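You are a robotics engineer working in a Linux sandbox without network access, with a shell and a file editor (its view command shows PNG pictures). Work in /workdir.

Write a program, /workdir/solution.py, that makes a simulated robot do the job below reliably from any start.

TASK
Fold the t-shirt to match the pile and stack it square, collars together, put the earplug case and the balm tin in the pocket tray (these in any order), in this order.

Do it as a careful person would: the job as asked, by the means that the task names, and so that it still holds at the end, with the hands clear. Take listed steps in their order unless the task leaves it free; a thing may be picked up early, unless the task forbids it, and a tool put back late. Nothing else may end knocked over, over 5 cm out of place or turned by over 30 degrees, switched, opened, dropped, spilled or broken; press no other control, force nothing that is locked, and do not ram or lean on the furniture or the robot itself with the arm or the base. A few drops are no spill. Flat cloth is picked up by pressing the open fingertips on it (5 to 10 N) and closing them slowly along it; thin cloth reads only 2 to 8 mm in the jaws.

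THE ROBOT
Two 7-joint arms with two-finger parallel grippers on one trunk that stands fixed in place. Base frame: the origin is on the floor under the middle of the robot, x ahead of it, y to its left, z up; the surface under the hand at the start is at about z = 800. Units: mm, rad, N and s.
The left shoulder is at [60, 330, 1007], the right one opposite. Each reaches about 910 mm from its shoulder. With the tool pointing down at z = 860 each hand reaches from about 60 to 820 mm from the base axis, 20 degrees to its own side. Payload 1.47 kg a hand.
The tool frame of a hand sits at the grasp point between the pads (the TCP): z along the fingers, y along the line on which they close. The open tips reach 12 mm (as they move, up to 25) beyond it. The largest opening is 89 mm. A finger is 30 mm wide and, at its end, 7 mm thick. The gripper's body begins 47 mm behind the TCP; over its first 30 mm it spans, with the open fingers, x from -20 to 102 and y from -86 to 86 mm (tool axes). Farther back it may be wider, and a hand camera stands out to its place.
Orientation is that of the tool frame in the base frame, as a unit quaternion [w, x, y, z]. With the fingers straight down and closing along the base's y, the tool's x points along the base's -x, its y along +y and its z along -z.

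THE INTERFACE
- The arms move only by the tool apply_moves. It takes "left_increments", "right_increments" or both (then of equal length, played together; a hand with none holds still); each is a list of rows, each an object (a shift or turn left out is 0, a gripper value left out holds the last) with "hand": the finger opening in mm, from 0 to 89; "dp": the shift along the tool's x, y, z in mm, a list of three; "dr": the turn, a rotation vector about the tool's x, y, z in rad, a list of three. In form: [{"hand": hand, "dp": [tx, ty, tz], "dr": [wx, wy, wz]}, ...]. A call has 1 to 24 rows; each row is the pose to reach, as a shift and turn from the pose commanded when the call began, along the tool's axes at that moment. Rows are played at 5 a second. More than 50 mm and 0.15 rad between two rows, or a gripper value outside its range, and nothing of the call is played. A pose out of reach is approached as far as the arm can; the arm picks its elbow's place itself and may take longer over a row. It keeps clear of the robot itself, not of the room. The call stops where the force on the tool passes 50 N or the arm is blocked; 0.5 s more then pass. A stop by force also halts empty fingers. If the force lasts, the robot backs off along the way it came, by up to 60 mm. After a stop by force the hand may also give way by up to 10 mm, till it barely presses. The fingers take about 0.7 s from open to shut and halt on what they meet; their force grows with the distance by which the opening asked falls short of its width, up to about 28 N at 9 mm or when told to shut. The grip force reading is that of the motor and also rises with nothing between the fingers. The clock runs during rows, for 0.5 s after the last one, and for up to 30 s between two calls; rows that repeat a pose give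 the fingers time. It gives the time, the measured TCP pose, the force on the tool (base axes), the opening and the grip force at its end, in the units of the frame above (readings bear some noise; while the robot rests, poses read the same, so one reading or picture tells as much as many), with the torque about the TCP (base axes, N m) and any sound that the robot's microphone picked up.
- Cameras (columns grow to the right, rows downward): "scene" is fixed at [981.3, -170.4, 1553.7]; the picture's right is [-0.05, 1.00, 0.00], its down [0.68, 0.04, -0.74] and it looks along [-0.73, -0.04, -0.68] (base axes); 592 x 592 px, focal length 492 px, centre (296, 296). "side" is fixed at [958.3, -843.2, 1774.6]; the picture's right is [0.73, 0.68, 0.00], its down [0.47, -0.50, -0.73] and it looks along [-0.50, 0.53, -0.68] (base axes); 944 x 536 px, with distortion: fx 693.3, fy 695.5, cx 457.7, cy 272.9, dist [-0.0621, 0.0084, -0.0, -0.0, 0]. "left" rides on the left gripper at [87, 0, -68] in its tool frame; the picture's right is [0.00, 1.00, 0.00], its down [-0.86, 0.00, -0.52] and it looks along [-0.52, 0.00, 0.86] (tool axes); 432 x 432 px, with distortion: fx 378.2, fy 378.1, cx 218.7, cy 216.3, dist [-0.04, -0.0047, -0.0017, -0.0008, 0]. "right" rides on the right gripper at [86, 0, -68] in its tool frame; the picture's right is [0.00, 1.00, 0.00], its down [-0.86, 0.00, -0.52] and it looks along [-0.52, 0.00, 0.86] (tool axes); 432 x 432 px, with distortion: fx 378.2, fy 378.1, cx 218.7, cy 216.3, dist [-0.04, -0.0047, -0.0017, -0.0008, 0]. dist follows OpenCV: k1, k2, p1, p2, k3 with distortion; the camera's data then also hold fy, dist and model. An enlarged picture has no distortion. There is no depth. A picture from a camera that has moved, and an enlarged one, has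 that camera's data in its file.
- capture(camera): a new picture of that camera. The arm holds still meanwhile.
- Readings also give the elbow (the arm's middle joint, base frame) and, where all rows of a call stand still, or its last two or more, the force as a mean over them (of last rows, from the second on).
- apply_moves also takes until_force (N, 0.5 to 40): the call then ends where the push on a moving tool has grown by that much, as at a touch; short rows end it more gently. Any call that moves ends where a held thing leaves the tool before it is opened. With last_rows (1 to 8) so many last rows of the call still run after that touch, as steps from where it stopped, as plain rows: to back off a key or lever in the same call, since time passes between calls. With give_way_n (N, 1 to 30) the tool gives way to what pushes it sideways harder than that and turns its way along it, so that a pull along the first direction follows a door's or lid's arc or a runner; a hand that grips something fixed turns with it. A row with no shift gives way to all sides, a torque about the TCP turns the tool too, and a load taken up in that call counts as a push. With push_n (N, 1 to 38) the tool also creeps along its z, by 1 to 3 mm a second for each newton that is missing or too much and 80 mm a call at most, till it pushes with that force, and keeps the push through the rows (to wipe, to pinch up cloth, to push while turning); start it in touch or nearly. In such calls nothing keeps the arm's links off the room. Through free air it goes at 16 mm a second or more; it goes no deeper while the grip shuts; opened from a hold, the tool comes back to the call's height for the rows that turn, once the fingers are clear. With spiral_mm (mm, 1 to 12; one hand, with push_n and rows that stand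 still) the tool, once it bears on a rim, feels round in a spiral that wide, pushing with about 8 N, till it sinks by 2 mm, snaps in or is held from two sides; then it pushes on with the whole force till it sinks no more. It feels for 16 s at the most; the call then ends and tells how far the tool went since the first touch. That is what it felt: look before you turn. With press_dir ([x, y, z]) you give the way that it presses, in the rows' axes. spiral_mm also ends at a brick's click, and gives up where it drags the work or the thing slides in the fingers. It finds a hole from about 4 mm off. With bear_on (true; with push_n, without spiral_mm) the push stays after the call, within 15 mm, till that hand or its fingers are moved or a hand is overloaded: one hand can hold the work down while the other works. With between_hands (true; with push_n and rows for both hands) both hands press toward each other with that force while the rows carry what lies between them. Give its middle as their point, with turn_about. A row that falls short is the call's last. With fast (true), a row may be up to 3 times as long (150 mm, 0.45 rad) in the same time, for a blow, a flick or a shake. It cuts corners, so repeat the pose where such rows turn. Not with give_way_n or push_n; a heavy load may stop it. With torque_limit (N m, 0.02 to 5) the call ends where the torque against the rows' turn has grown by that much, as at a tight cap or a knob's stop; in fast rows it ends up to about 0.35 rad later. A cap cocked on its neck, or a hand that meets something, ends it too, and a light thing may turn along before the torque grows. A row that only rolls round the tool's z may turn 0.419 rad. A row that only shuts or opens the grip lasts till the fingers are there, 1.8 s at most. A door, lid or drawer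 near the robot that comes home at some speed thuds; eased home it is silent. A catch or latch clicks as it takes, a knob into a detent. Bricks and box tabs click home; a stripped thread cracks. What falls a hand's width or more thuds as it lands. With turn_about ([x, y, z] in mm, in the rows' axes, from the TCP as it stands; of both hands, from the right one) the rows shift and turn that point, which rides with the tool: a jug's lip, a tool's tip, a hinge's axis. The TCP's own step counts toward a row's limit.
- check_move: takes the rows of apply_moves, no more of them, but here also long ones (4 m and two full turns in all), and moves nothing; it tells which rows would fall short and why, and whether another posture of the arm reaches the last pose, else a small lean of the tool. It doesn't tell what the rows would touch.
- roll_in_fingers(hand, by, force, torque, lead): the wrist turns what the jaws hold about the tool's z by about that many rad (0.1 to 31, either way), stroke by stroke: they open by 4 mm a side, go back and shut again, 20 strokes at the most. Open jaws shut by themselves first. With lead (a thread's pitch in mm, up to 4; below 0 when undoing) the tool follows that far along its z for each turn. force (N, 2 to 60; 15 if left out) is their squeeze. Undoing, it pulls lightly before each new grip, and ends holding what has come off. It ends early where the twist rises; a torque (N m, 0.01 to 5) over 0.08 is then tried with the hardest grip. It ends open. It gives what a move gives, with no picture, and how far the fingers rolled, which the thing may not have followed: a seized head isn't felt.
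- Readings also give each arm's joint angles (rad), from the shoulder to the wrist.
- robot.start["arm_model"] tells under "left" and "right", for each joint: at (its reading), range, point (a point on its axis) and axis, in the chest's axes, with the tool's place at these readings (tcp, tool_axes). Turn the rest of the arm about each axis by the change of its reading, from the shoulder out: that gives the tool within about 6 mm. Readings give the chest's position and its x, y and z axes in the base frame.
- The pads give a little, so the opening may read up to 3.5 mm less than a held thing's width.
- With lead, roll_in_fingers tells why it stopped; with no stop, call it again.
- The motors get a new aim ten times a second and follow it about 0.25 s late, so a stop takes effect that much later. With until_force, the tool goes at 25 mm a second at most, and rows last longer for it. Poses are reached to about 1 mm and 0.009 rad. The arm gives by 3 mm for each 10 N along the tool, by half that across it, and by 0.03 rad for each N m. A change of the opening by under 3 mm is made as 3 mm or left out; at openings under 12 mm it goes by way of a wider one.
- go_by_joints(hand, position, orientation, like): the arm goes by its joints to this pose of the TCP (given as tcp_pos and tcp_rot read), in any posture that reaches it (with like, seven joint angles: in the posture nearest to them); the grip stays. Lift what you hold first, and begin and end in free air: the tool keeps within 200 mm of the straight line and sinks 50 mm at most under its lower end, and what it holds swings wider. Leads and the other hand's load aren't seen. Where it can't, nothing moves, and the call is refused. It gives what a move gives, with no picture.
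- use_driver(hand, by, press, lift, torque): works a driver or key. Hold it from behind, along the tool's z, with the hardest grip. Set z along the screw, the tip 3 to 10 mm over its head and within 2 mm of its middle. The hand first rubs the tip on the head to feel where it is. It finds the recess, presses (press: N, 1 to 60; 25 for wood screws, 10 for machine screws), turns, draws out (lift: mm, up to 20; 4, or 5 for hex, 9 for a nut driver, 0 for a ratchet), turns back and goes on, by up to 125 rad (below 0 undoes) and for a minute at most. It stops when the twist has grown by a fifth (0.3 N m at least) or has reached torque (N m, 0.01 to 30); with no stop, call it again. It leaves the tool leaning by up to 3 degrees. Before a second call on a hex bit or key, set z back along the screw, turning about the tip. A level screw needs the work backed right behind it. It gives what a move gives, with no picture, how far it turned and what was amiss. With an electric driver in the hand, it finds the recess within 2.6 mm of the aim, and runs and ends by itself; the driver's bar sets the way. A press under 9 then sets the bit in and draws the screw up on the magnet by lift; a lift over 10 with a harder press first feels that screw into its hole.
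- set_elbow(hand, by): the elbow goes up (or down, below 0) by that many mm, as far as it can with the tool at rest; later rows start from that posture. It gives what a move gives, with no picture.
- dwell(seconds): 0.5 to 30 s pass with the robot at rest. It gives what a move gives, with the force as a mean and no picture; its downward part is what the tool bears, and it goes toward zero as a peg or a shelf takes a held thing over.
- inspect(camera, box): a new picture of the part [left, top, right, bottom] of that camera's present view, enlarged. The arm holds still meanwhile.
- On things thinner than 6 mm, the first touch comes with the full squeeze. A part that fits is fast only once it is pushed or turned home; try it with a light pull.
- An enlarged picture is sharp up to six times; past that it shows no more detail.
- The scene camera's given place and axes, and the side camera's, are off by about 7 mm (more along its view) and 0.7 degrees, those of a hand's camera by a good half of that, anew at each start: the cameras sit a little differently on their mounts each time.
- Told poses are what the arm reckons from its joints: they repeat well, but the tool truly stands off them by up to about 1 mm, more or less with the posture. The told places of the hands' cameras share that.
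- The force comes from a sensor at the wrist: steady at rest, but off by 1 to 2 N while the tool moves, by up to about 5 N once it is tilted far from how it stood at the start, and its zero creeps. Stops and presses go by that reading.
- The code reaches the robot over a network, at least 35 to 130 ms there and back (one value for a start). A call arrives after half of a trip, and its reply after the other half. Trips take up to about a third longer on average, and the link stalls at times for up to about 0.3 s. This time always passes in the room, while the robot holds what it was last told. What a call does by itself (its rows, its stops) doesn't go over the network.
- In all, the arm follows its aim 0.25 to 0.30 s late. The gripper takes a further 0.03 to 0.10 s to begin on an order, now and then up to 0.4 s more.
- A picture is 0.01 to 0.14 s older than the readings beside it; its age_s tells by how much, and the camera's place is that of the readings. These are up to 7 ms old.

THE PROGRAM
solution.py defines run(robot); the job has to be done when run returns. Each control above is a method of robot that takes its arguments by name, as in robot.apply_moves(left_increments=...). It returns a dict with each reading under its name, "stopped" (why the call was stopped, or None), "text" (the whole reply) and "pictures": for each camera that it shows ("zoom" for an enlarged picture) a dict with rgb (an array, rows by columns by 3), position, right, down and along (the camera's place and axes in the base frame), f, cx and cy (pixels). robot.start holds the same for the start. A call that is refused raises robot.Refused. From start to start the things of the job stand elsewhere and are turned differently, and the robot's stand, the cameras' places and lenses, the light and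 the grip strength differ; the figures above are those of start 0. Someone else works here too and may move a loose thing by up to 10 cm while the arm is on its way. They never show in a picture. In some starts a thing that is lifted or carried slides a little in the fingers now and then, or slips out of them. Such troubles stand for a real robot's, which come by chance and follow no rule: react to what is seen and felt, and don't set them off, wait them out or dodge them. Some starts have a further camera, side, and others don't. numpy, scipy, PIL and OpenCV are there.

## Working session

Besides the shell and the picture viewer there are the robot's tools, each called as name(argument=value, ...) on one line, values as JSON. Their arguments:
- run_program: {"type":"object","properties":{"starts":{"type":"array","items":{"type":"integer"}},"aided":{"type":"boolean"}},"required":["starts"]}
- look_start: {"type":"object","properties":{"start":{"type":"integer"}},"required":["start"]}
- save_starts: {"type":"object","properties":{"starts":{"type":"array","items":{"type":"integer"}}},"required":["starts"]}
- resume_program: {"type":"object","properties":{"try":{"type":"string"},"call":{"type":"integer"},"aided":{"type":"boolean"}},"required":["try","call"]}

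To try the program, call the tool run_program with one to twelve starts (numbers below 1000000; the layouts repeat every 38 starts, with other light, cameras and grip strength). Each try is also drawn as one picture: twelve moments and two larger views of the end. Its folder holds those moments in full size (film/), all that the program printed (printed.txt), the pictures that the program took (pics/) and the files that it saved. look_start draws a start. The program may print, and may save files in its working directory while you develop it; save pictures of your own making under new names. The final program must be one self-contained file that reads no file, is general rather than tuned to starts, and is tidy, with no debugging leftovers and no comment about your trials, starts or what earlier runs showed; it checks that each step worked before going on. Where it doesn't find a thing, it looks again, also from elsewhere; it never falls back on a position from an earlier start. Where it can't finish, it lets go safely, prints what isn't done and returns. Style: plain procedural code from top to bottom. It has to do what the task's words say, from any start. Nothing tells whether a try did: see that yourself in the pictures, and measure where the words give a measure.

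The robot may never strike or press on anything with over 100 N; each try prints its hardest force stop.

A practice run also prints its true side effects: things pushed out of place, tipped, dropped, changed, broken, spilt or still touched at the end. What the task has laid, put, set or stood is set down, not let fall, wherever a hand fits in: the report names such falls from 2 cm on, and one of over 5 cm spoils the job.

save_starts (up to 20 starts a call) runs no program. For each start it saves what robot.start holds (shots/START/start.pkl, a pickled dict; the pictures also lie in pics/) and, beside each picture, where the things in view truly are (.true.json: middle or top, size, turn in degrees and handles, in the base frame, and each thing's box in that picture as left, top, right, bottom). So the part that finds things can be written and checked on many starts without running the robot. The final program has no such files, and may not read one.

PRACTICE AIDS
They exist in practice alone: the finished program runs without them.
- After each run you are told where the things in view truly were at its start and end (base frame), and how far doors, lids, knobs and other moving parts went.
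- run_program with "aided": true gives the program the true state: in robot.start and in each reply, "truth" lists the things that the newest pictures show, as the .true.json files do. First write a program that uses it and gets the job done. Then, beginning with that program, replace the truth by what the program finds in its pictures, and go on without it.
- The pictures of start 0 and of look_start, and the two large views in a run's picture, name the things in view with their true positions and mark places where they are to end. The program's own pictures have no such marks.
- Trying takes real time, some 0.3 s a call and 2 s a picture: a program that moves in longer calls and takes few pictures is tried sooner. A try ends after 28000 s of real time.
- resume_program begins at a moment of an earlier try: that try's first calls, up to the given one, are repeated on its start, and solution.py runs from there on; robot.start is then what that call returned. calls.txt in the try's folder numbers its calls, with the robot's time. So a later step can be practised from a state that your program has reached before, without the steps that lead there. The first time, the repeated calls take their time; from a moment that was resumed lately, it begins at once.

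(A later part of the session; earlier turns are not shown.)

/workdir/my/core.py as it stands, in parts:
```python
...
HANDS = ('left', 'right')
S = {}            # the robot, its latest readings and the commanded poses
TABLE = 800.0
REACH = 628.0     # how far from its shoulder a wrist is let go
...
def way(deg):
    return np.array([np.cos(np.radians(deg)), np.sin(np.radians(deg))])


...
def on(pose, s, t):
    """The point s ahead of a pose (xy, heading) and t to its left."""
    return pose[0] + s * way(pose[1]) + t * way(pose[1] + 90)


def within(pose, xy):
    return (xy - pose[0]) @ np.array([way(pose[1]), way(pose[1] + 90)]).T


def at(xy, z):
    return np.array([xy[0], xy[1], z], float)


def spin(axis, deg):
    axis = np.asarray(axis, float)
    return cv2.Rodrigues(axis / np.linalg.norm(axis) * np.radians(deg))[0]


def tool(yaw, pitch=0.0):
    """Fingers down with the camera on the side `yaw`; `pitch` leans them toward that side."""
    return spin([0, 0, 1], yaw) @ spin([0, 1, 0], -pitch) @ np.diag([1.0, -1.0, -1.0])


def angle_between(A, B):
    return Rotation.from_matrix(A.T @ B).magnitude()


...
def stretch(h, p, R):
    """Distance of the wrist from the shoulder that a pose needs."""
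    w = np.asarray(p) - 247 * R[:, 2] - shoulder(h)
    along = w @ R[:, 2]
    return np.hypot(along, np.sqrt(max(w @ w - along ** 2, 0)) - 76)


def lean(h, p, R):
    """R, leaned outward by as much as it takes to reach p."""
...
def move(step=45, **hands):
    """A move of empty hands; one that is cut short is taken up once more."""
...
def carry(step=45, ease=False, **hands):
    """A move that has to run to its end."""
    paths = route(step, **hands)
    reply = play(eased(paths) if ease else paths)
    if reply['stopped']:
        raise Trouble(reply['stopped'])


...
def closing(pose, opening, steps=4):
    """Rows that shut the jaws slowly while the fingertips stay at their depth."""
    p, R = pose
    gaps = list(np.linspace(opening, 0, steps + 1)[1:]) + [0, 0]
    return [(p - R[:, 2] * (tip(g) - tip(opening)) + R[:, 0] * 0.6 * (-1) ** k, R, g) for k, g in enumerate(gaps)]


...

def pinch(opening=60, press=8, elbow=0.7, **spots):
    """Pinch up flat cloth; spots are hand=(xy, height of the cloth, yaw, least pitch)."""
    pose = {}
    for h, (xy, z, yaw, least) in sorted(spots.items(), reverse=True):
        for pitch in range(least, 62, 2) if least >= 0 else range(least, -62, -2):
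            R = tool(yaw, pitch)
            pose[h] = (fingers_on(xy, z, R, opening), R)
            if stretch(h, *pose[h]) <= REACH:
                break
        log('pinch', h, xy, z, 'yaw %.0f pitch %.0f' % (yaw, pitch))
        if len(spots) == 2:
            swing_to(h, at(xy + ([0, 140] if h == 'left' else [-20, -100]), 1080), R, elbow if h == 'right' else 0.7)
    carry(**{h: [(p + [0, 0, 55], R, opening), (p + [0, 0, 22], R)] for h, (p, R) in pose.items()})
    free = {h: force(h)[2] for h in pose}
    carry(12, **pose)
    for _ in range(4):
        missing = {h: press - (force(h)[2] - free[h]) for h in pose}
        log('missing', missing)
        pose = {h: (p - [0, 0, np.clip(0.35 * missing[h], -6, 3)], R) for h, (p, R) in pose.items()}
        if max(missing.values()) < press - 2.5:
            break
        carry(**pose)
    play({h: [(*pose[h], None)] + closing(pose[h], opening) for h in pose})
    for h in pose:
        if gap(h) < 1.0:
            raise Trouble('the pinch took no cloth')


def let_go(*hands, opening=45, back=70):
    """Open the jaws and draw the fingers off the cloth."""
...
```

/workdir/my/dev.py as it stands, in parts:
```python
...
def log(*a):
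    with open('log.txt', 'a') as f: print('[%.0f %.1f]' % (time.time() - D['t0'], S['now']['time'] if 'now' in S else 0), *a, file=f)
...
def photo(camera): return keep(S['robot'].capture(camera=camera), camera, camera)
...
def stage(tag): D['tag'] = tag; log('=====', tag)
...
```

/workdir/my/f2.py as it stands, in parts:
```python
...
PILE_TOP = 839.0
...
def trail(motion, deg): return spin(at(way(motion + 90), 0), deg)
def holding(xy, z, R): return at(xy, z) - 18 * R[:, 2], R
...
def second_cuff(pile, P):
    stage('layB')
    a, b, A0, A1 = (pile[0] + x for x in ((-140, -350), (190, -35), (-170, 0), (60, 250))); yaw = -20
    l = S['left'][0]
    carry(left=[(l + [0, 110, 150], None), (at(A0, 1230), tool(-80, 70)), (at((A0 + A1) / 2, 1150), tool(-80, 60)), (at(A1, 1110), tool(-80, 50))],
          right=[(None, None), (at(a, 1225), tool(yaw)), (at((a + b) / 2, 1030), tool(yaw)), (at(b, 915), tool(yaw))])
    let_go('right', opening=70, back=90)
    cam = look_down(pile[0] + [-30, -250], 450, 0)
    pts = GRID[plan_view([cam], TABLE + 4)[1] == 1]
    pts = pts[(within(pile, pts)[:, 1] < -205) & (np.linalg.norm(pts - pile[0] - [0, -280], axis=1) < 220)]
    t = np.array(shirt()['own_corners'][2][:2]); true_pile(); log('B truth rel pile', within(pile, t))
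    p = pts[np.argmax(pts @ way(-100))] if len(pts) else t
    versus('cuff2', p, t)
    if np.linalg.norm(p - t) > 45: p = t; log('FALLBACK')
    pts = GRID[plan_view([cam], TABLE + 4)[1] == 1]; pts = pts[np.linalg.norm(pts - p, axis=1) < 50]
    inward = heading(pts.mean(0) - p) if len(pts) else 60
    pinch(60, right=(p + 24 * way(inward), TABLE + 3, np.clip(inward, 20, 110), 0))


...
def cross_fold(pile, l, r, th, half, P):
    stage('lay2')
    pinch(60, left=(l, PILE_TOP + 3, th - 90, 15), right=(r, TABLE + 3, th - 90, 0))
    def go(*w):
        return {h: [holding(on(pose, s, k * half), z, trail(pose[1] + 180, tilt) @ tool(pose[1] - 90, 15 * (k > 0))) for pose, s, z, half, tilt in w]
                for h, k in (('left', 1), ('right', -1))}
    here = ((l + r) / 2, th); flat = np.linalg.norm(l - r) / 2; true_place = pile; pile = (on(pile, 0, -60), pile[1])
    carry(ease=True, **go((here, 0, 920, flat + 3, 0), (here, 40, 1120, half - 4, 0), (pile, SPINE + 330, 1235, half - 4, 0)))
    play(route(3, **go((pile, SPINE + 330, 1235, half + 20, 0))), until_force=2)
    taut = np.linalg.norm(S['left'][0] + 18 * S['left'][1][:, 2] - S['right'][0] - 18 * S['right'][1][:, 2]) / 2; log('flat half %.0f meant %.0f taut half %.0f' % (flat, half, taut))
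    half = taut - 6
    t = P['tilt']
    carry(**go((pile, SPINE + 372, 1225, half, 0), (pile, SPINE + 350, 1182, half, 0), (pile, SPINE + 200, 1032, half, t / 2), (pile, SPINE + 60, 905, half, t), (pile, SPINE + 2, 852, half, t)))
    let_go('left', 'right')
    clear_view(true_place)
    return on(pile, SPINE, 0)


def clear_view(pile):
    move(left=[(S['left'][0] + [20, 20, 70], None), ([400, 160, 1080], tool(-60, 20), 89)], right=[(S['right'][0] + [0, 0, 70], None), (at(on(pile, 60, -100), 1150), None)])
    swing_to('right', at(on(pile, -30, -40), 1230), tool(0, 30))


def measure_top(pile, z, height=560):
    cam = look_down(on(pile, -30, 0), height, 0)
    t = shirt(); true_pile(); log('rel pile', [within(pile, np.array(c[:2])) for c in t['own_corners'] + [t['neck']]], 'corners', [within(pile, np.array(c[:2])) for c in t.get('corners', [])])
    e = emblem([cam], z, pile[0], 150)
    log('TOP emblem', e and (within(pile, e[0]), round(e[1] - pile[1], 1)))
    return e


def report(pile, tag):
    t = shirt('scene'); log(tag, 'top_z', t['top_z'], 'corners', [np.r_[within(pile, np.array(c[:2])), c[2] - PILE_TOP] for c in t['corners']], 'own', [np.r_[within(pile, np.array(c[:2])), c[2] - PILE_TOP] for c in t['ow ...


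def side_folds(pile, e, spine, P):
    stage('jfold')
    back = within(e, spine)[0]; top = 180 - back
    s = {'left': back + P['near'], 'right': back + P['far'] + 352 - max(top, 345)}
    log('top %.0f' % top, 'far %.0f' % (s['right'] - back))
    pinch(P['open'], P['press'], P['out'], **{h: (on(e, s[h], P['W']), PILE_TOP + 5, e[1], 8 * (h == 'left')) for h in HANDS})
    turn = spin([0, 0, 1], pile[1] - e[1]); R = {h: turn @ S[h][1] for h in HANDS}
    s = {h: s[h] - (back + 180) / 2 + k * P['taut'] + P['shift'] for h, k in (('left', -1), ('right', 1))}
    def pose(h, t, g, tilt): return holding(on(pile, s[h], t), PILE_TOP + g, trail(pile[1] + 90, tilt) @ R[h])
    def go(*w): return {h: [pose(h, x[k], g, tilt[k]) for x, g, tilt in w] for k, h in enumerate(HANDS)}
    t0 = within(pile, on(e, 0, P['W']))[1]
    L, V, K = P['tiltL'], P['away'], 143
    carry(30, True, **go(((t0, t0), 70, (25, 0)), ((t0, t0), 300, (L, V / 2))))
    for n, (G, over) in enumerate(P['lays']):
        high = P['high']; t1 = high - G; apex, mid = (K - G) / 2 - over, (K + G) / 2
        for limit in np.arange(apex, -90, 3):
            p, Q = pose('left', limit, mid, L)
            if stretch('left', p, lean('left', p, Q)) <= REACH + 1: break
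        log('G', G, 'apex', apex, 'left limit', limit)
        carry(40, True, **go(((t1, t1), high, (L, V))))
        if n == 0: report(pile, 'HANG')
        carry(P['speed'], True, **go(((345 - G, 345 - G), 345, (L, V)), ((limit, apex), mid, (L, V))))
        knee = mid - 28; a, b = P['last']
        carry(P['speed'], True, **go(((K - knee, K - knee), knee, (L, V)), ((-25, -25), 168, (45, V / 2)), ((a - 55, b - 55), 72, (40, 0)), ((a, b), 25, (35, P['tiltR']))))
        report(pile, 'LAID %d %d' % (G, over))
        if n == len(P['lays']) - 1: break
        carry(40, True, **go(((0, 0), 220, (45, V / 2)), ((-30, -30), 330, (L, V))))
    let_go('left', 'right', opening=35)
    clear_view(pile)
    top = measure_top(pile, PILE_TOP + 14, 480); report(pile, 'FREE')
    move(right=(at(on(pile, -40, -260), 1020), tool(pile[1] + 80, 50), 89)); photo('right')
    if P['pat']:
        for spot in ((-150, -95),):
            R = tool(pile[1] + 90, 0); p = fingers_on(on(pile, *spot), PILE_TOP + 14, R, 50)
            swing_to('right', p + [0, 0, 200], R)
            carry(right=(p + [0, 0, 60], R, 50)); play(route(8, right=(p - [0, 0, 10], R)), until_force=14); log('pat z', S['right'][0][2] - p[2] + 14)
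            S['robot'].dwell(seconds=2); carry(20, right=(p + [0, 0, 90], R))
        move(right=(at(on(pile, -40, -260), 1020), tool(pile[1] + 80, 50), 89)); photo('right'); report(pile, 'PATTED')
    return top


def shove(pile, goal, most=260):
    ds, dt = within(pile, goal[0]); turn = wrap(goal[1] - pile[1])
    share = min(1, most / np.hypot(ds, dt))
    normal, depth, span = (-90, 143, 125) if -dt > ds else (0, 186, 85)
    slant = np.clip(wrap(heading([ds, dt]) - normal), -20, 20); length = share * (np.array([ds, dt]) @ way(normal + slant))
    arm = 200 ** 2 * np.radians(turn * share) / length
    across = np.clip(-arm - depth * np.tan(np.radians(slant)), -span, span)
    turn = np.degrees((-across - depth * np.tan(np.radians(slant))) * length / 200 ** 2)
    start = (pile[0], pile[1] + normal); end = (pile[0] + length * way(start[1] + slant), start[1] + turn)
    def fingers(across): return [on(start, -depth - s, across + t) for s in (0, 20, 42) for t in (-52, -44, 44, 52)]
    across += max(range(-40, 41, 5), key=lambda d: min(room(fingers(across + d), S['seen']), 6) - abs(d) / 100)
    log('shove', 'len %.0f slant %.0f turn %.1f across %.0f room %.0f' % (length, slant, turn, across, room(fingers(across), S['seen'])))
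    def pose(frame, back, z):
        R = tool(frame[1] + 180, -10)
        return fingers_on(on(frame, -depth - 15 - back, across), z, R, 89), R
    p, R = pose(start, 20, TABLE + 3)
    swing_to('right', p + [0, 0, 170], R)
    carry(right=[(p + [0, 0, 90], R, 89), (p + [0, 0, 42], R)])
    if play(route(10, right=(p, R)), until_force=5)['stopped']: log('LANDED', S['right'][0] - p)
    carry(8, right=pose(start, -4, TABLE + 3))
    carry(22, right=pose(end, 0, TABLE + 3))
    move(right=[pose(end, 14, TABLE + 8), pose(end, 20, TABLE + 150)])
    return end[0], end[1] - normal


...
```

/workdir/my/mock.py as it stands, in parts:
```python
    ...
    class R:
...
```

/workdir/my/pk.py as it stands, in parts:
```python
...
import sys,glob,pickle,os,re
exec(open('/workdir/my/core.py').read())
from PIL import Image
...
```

View /workdir/my/v.png

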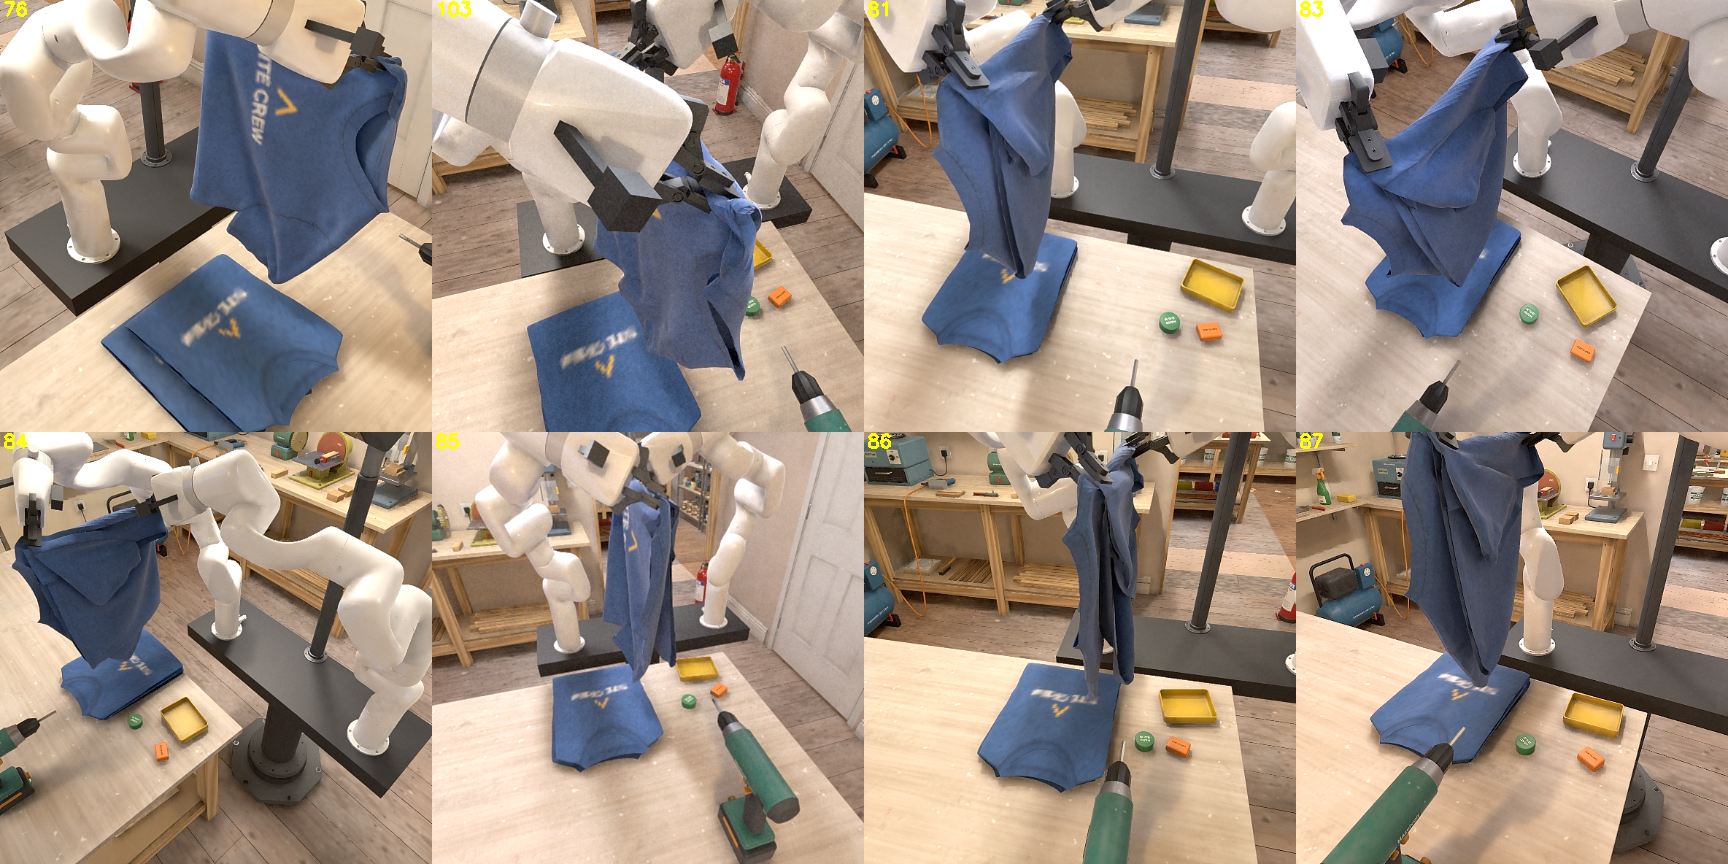

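```bash
cd /workdir; python3 - <<'E'
s=open('my/core.py').read()
s=s.replace('''def pinch(opening=60, press=8, elbow=0.7, **spots):
    """Pinch up flat cloth; spots are hand=(xy, height of the cloth, yaw, least pitch)."""
    pose = {}
    for h, (xy, z, yaw, least) in sorted(spots.items(), reverse=True):
''','''def pinch(press=8, elbow=0.7, **spots):
    """Pinch up flat cloth; spots are hand=(xy, height of the cloth, yaw, least pitch, opening)."""
    pose = {}
    for h, (xy, z, yaw, least, opening) in sorted(spots.items(), reverse=True):
''')
s=s.replace("[(p + [0, 0, 55], R, opening), (p + [0, 0, 22], R)] for h","[(p + [0, 0, 55], R, spots[h][4]), (p + [0, 0, 22], R)] for h")
s=s.replace("closing(pose[h], opening) for h in pose})","closing(pose[h], spots[h][4]) for h in pose})")
open('my/core.py','w').write(s)
s=open('my/f2.py').read()
s=s.replace("pinch(60, right=(p + 24 * way(inward), TABLE + 3, np.clip(inward, 20, 110), 0))","pinch(right=(p + 24 * way(inward), TABLE + 3, np.clip(inward, 20, 110), 0, 60))")
s=s.replace("pinch(60, left=(l, PILE_TOP + 3, th - 90, 15), right=(r, TABLE + 3, th - 90, 0))","pinch(left=(l, PILE_TOP + 3, th - 90, 15, 60), right=(r, TABLE + 3, th - 90, 0, 60))")
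a=s.index('def side_folds'); b=s.index('def shove')
s=s[:a]+'''def side_folds(pile, e, spine, P):
    stage('jfold')
    back = within(e, spine)[0]; top = 180 - back
    s = {'left': back + P['near'], 'right': back + P['far'] + 352 - max(top, 345)}
    log('top %.0f' % top, 'far %.0f' % (s['right'] - back))
    opening = dict(zip(HANDS, P['open']))
    pinch(P['press'], P['out'], **{h: (on(e, s[h], P['W']), PILE_TOP + 5, e[1], 8 * (h == 'left'), opening[h]) for h in HANDS})
    turn = spin([0, 0, 1], pile[1] - e[1]); R = {h: turn @ S[h][1] for h in HANDS}
    s = {h: s[h] - (back + 180) / 2 + k * P['taut'] + P['shift'] for h, k in (('left', -1), ('right', 1))}
    def pose(h, t, g, tilt):
        tips = at(on(pile, s[h], t), PILE_TOP + g + (80 - opening[h]) / 2 * (g > 200))
        for more in np.arange(abs(tilt), max(P['most'][h == 'right'], abs(tilt)) + 1, 2):
            Q = trail(pile[1] + 90, more * np.sign(tilt)) @ R[h]
            if stretch(h, tips - 18 * Q[:, 2], Q) <= REACH - 3: break
        L = lean(h, tips - 18 * Q[:, 2], Q)
        if g > 500 or t < -130: log(h, 't %.0f g %.0f tilt %.0f lean %.0f' % (t, g, more, np.degrees(angle_between(Q, L))))
        return tips - 18 * L[:, 2], L
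    def go(*w): return {h: [pose(h, x[k], g, tilt[k]) for x, g, tilt in w] for k, h in enumerate(HANDS)}
    t0 = within(pile, on(e, 0, P['W']))[1]
    L, V, K, G, high = P['tiltL'], P['away'], P['K'], P['G'], P['high']
    t1 = min(high - G, 120); apex, mid = (K - G) / 2 - P['over'], (K + G) / 2
    for limit in np.arange(apex, -90, 3):
        if stretch('left', *holding(on(pile, s['left'], limit), PILE_TOP + mid, lean('left', at(on(pile, s['left'], limit), PILE_TOP + mid), trail(pile[1] + 90, 90) @ R['left']))) <= REACH - 3: break
    log('G', G, 'apex', apex, 'left limit', limit)
    carry(32, True, **go(((t0, t0), 70, (25, 0)), ((t0, t0), 300, (L, V / 2)), ((t1, t1), 430, (L, V)), ((t1, t1), high, (L, V))))
    report(pile, 'HANG'); photo('left'); photo('right')
    carry(P['speed'], True, **go(((t1, t1), G + t1, (L, V)), ((430 - G, 430 - G), 430, (L, V)), ((335 - G, 335 - G), 335, (L, V)), ((limit, apex), mid, (L, V))))
    knee = mid - 28; a, b = P['last']
    carry(P['speed'], True, **go(((K - knee, K - knee), knee, (L, V)), ((K - 168, K - 168), 168, (45, V / 2)), ((a - 55, b - 55), 72, (40, 0)), ((a, b), 25, (35, P['tiltR']))))
    let_go('left', 'right', opening=35)
    clear_view(pile)
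    top = measure_top(pile, PILE_TOP + 14, 480); report(pile, 'FREE')
    move(right=(at(on(pile, -70, -250), 1030), tool(pile[1] + 80, 15), 89)); photo('right')
    return top


'''+s[b:]
a=s.index('BASE ='); b=s.index('def run')
s=s[:a]+'''BASE = dict(end=130, push=33, tilt=15, open=(66, 80), press=9, W=143, near=24, far=278, last=(124, 113), taut=1, shift=3, tiltR=4, tiltL=55, away=-40, out=0.9, speed=30, high=535, home=False, G=412, K=133, over=25, most=(92, 85))
VAR = {76: dict(G=400), 77: dict(open=(80, 80), last=(118, 113)), 78: dict(), 80: dict(most=(92, 40)), 81: dict(G=400, open=(52, 80), last=(130, 113)), 82: dict(),
       83: dict(G=400, open=(80, 80), last=(118, 113)), 84: dict(), 85: dict(), 86: dict(G=400), 87: dict(open=(52, 80), last=(130, 113)), 103: dict(most=(92, 40), G=400)}
'''+s[b:]
open('my/f2.py','w').write(s)
E
cat my/core.py my/dev.py my/things.py my/f2.py > solution.py; (python3 my/mock.py solution.py 76 77 78 80 81 82 > /tmp/a.txt &  python3 my/mock.py solution.py 83 84 85 86 87 103 > /tmp/b.txt; wait); cat /tmp/a.txt /tmp/b.txt | cut -c1-200 | sed "s/home'.*//"; for k in 76 84 85 87; do grep -h 'left limit\|lean' /tmp/mock/m_start$k/log.txt | cut -d']' -f2 | tr '\n' ';'; echo; done
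```

```text
76 (737, -40) t=186 
77 (737, -90) t=186 
78 (687, -40) t=186 
   ('jfold', 'arms') 28 j7-fore2 at [ 349. -248.  920.] [ 592. -210.  914.] q [-0.6, 0.4, 0.9, 1.8, -0.4, 1.1, 0.3]  
80 (787, -40) t=195 
81 (787, 10) t=187 
82 (737, -140) t=195 
83 (787, -90) t=195 
84 (837, -190) t=187 
   ('jfold', 'arms') 33 j7-fore2 at [ 365. -277.  920.] [ 611. -277.  914.] q [-0.7, 0.5, 0.9, 1.8, -0.4, 1.1, 0.4]  
85 (837, -40) t=192 
86 (737, -190) t=195 
87 (787, -190) t=194 
   ('jfold', 'arms') 24 j7-fore2 at [ 340. -287.  923.] [ 586. -287.  914.] q [-0.7, 0.3, 0.8, 1.9, -0.3, 1.0, 0.3]  
103 (687, 10) t=185 
   ('jfold', 'arms') 26 j7-fore2 at [ 349. -233.  920.] [ 592. -195.  914.] q [-0.4, 0.4, 0.8, 1.8, -0.3, 1.1, 0.3]  
 G 400 apex -158.5 left limit -158.5; left t 120 g 535 tilt 55 lean 0; right t 120 g 535 tilt 84 lean 2; left t 120 g 520 tilt 55 lean 0; left t -158 g 266 tilt 69 lean 0; right t 120 g 520 tilt 84 lean 0; right t -158 g 266 tilt 84 lean 10;
 G 412 apex -164.5 left limit -146.5; left t 120 g 535 tilt 55 lean 0; right t 120 g 535 tilt 84 lean 1; left t 120 g 532 tilt 55 lean 0; left t -146 g 272 tilt 81 lean 0; right t 120 g 532 tilt 84 lean 1; right t -164 g 272 tilt 84 lean 12;
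 G 412 apex -164.5 left limit -164.5; left t 120 g 535 tilt 55 lean 0; right t 120 g 535 tilt 84 lean 1; left t 120 g 532 tilt 55 lean 0; left t -164 g 272 tilt 55 lean 0; right t 120 g 532 tilt 84 lean 1; right t -164 g 272 tilt 84 lean 4;
 G 412 apex -164.5 left limit -146.5; left t 120 g 535 tilt 55 lean 0; right t 120 g 535 tilt 82 lean 0; left t 120 g 532 tilt 55 lean 0; left t -146 g 272 tilt 91 lean 0; right t 120 g 532 tilt 80 lean 0; right t -164 g 272 tilt 84 lean 9;
```

```bash
cd /workdir; python3 - <<'E'
s=open('my/f2.py').read()
s=s.replace('''        for more in np.arange(abs(tilt), max(P['most'][h == 'right'], abs(tilt)) + 1, 2):
            Q = trail(pile[1] + 90, more * np.sign(tilt)) @ R[h]
            if stretch(h, tips - 18 * Q[:, 2], Q) <= REACH - 3: break
''','''        def cost(a):
            Q = trail(pile[1] + 90, a) @ R[h]
            return abs(a - tilt) + 4 * max(stretch(h, tips - 18 * Q[:, 2], Q) - REACH + 3, 0)
        more = min(range(-P['most'][1], P['most'][0]), key=cost); Q = trail(pile[1] + 90, more) @ R[h]
''')
s=s.replace("if g > 500 or t < -130: log(h, 't %.0f g %.0f tilt %.0f lean %.0f' % (t, g, more, np.degrees(angle_between(Q, L))))","if h == 'right' or t < -130: log(h[0], 't%.0f g%.0f tilt %.0f lean %.0f' % (t, g, more, np.degrees(angle_between(Q, L))))")
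s=s.replace("away=-40,","away=-16,")
open('my/f2.py','w').write(s)
E
cat my/core.py my/dev.py my/things.py my/f2.py > solution.py; (python3 my/mock.py solution.py 76 77 78 80 81 82 > /tmp/a.txt &  python3 my/mock.py solution.py 83 84 85 86 87 103 > /tmp/b.txt; wait); cat /tmp/a.txt /tmp/b.txt | cut -c1-200 | sed "s/home'.*//"; for k in 76 84 85 87; do grep -h 'left limit\|lean' /tmp/mock/m_start$k/log.txt | cut -d']' -f2 | tr '\n' ';'; echo; done
```

```text
76 (737, -40) t=188 
   ('jfold', 'arms') -11 hand-fore2 at [ 382. -386. 1186.] [ 630. -379. 1184.] q [-0.2, 0.5, 0.7, 0.9, -1.0, 1.9, 0.1]  
77 (737, -90) t=189 
   ('jfold', 'arms') -3 hand-fore2 at [ 383. -405. 1178.] [ 630. -399. 1183.] q [-0.3, 0.5, 0.7, 0.9, -0.9, 1.9, 0.1]  
78 (687, -40) t=188 
   ('jfold', 'arms') 7 hand-fore2 at [ 377. -400. 1185.] [ 623. -371. 1185.] q [-0.4, 0.5, 0.8, 1.0, -0.8, 1.9, 0.0]  
80 (787, -40) t=195 
81 (787, 10) t=187 
82 (737, -140) t=197 
   ('jfold', 'arms') 20 hand-fore2 at [ 359. -420. 1185.] [ 606. -431. 1185.] q [-0.5, 0.5, 0.8, 0.9, -0.7, 1.9, 0.1]  
83 (787, -90) t=197 
   ('jfold', 'arms') -5 hand-fore2 at [ 382. -386. 1179.] [ 630. -379. 1184.] q [-0.2, 0.5, 0.7, 0.9, -1.0, 1.9, 0.1]  
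84 (837, -190) t=188 
   ('jfold', 'arms') 10 hand-fore2 at [ 369. -428. 1184.] [ 616. -440. 1184.] q [-0.4, 0.5, 0.8, 0.9, -0.8, 1.9, 0.1]  
85 (837, -40) t=194 
86 (737, -190) t=197 
   ('jfold', 'arms') 24 hand-elbow at [ 341. -422. 1187.] [ 588. -449. 1188.] q [-0.6, 0.4, 0.9, 0.9, -0.6, 1.9, 0.0]  
87 (787, -190) t=196 
   ('jfold', 'arms') 17 hand-elbow at [ 344. -437. 1192.] [ 592. -453. 1187.] q [-0.6, 0.4, 0.7, 1.0, -0.5, 1.9, -0.0]  
103 (687, 10) t=188 
   ('jfold', 'arms') -86 hand-fore1 at [ 363. -297. 1259.] [ 608. -259. 1250.] q [0.4, 0.6, 0.4, 0.8, -1.3, 2.1, 0.1]  
 G 400 apex -158.5 left limit -158.5; r t83 g70 tilt 0 lean 0; r t83 g300 tilt -14 lean 0; r t120 g430 tilt -65 lean 0; r t120 g535 tilt -85 lean 1; l t-158 g266 tilt 67 lean 0; r t120 g520 tilt -85 lean 0; r t30 g430 tilt -79 lean 0; r t-65 g335 tilt 35 lean 0; r t-158 g266 tilt 5 lean 0; r t-106 g238 tilt -16 lean 0; r t-35 g168 tilt -8 lean 0; r t58 g72 tilt 0 lean 0; r t113 g25 tilt 4 lean 0;
 G 412 apex -164.5 left limit -146.5; r t83 g70 tilt 0 lean 0; r t83 g300 tilt -8 lean 0; r t120 g430 tilt -63 lean 0; r t120 g535 tilt -85 lean 0; l t-146 g272 tilt 81 lean 0; r t120 g532 tilt -85 lean 0; r t18 g430 tilt -81 lean 0; r t-77 g335 tilt 27 lean 0; r t-164 g272 tilt 5 lean 0; r t-112 g244 tilt -16 lean 0; r t-35 g168 tilt -8 lean 0; r t58 g72 tilt 0 lean 0; r t113 g25 tilt 4 lean 0;
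 G 412 apex -164.5 left limit -164.5; r t83 g70 tilt 0 lean 0; r t83 g300 tilt -25 lean 0; r t120 g430 tilt -65 lean 0; r t120 g535 tilt -85 lean 1; l t-164 g272 tilt 55 lean 0; r t120 g532 tilt -85 lean 1; r t18 g430 tilt -76 lean 0; r t-77 g335 tilt -74 lean 0; r t-164 g272 tilt 11 lean 0; r t-112 g244 tilt -16 lean 0; r t-35 g168 tilt -8 lean 0; r t58 g72 tilt 0 lean 0; r t113 g25 tilt 4 lean 0;
 G 412 apex -164.5 left limit -146.5; r t83 g70 tilt 0 lean 0; r t83 g300 tilt -8 lean 0; r t120 g430 tilt -55 lean 0; r t120 g535 tilt -81 lean 0; l t-146 g272 tilt 82 lean 0; r t120 g532 tilt -80 lean 0; r t18 g430 tilt -73 lean 0; r t-77 g335 tilt 12 lean 0; r t-164 g272 tilt -5 lean 0; r t-112 g244 tilt -16 lean 0; r t-35 g168 tilt -8 lean 0; r t58 g72 tilt 0 lean 0; r t113 g25 tilt 4 lean 0;
```

```bash
cd /workdir; python3 - <<'E'
s=open('my/f2.py').read()
s=s.replace("more = min(range(-P['most'][1], P['most'][0]), key=cost)","more = min(range(int(tilt), P['most'][0]) if h == 'left' else range(-P['most'][1], int(tilt) + 1), key=cost)")
s=s.replace("away=-16,","away=-40,")
open('my/f2.py','w').write(s)
E
cat my/core.py my/dev.py my/things.py my/f2.py > solution.py; (python3 my/mock.py solution.py 76 77 78 80 81 82 > /tmp/a.txt &  python3 my/mock.py solution.py 83 84 85 86 87 103 > /tmp/b.txt; wait); cat /tmp/a.txt /tmp/b.txt | cut -c1-200 | sed "s/home'.*//"; for k in 76 84 ; do grep -h 'left limit\|lean' /tmp/mock/m_start$k/log.txt | cut -d']' -f2 | tr '\n' ';'; echo; done
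```

```text
76 (737, -40) t=186 
77 (737, -90) t=186 
78 (687, -40) t=186 
   ('jfold', 'arms') 28 j7-fore2 at [ 349. -248.  920.] [ 592. -210.  914.] q [-0.6, 0.4, 0.9, 1.8, -0.4, 1.1, 0.3]  
80 (787, -40) t=195 
81 (787, 10) t=186 
82 (737, -140) t=195 
83 (787, -90) t=195 
84 (837, -190) t=186 
   ('jfold', 'arms') 33 j7-fore2 at [ 365. -277.  920.] [ 611. -277.  914.] q [-0.7, 0.5, 0.9, 1.8, -0.4, 1.1, 0.4]  
85 (837, -40) t=192 
86 (737, -190) t=195 
87 (787, -190) t=194 
   ('jfold', 'arms') 24 j7-fore2 at [ 340. -287.  923.] [ 586. -287.  914.] q [-0.7, 0.3, 0.8, 1.9, -0.3, 1.0, 0.3]  
103 (687, 10) t=185 
   ('jfold', 'arms') 26 j7-fore2 at [ 349. -233.  920.] [ 592. -195.  914.] q [-0.4, 0.4, 0.8, 1.8, -0.3, 1.1, 0.3]  
 G 400 apex -158.5 left limit -158.5; r t83 g70 tilt 0 lean 0; r t83 g300 tilt -20 lean 0; r t120 g430 tilt -65 lean 0; r t120 g535 tilt -85 lean 1; l t-158 g266 tilt 67 lean 0; r t120 g520 tilt -85 lean 0; r t30 g430 tilt -79 lean 0; r t-65 g335 tilt -85 lean 0; r t-158 g266 tilt -40 lean 10; r t-106 g238 tilt -40 lean 1; r t-35 g168 tilt -20 lean 0; r t58 g72 tilt 0 lean 0; r t113 g25 tilt 4 lean 0;
 G 412 apex -164.5 left limit -146.5; r t83 g70 tilt 0 lean 0; r t83 g300 tilt -20 lean 0; r t120 g430 tilt -63 lean 0; r t120 g535 tilt -85 lean 0; l t-146 g272 tilt 81 lean 0; r t120 g532 tilt -85 lean 0; r t18 g430 tilt -81 lean 0; r t-77 g335 tilt -85 lean 1; r t-164 g272 tilt -40 lean 12; r t-112 g244 tilt -40 lean 2; r t-35 g168 tilt -20 lean 0; r t58 g72 tilt 0 lean 0; r t113 g25 tilt 4 lean 0;
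```

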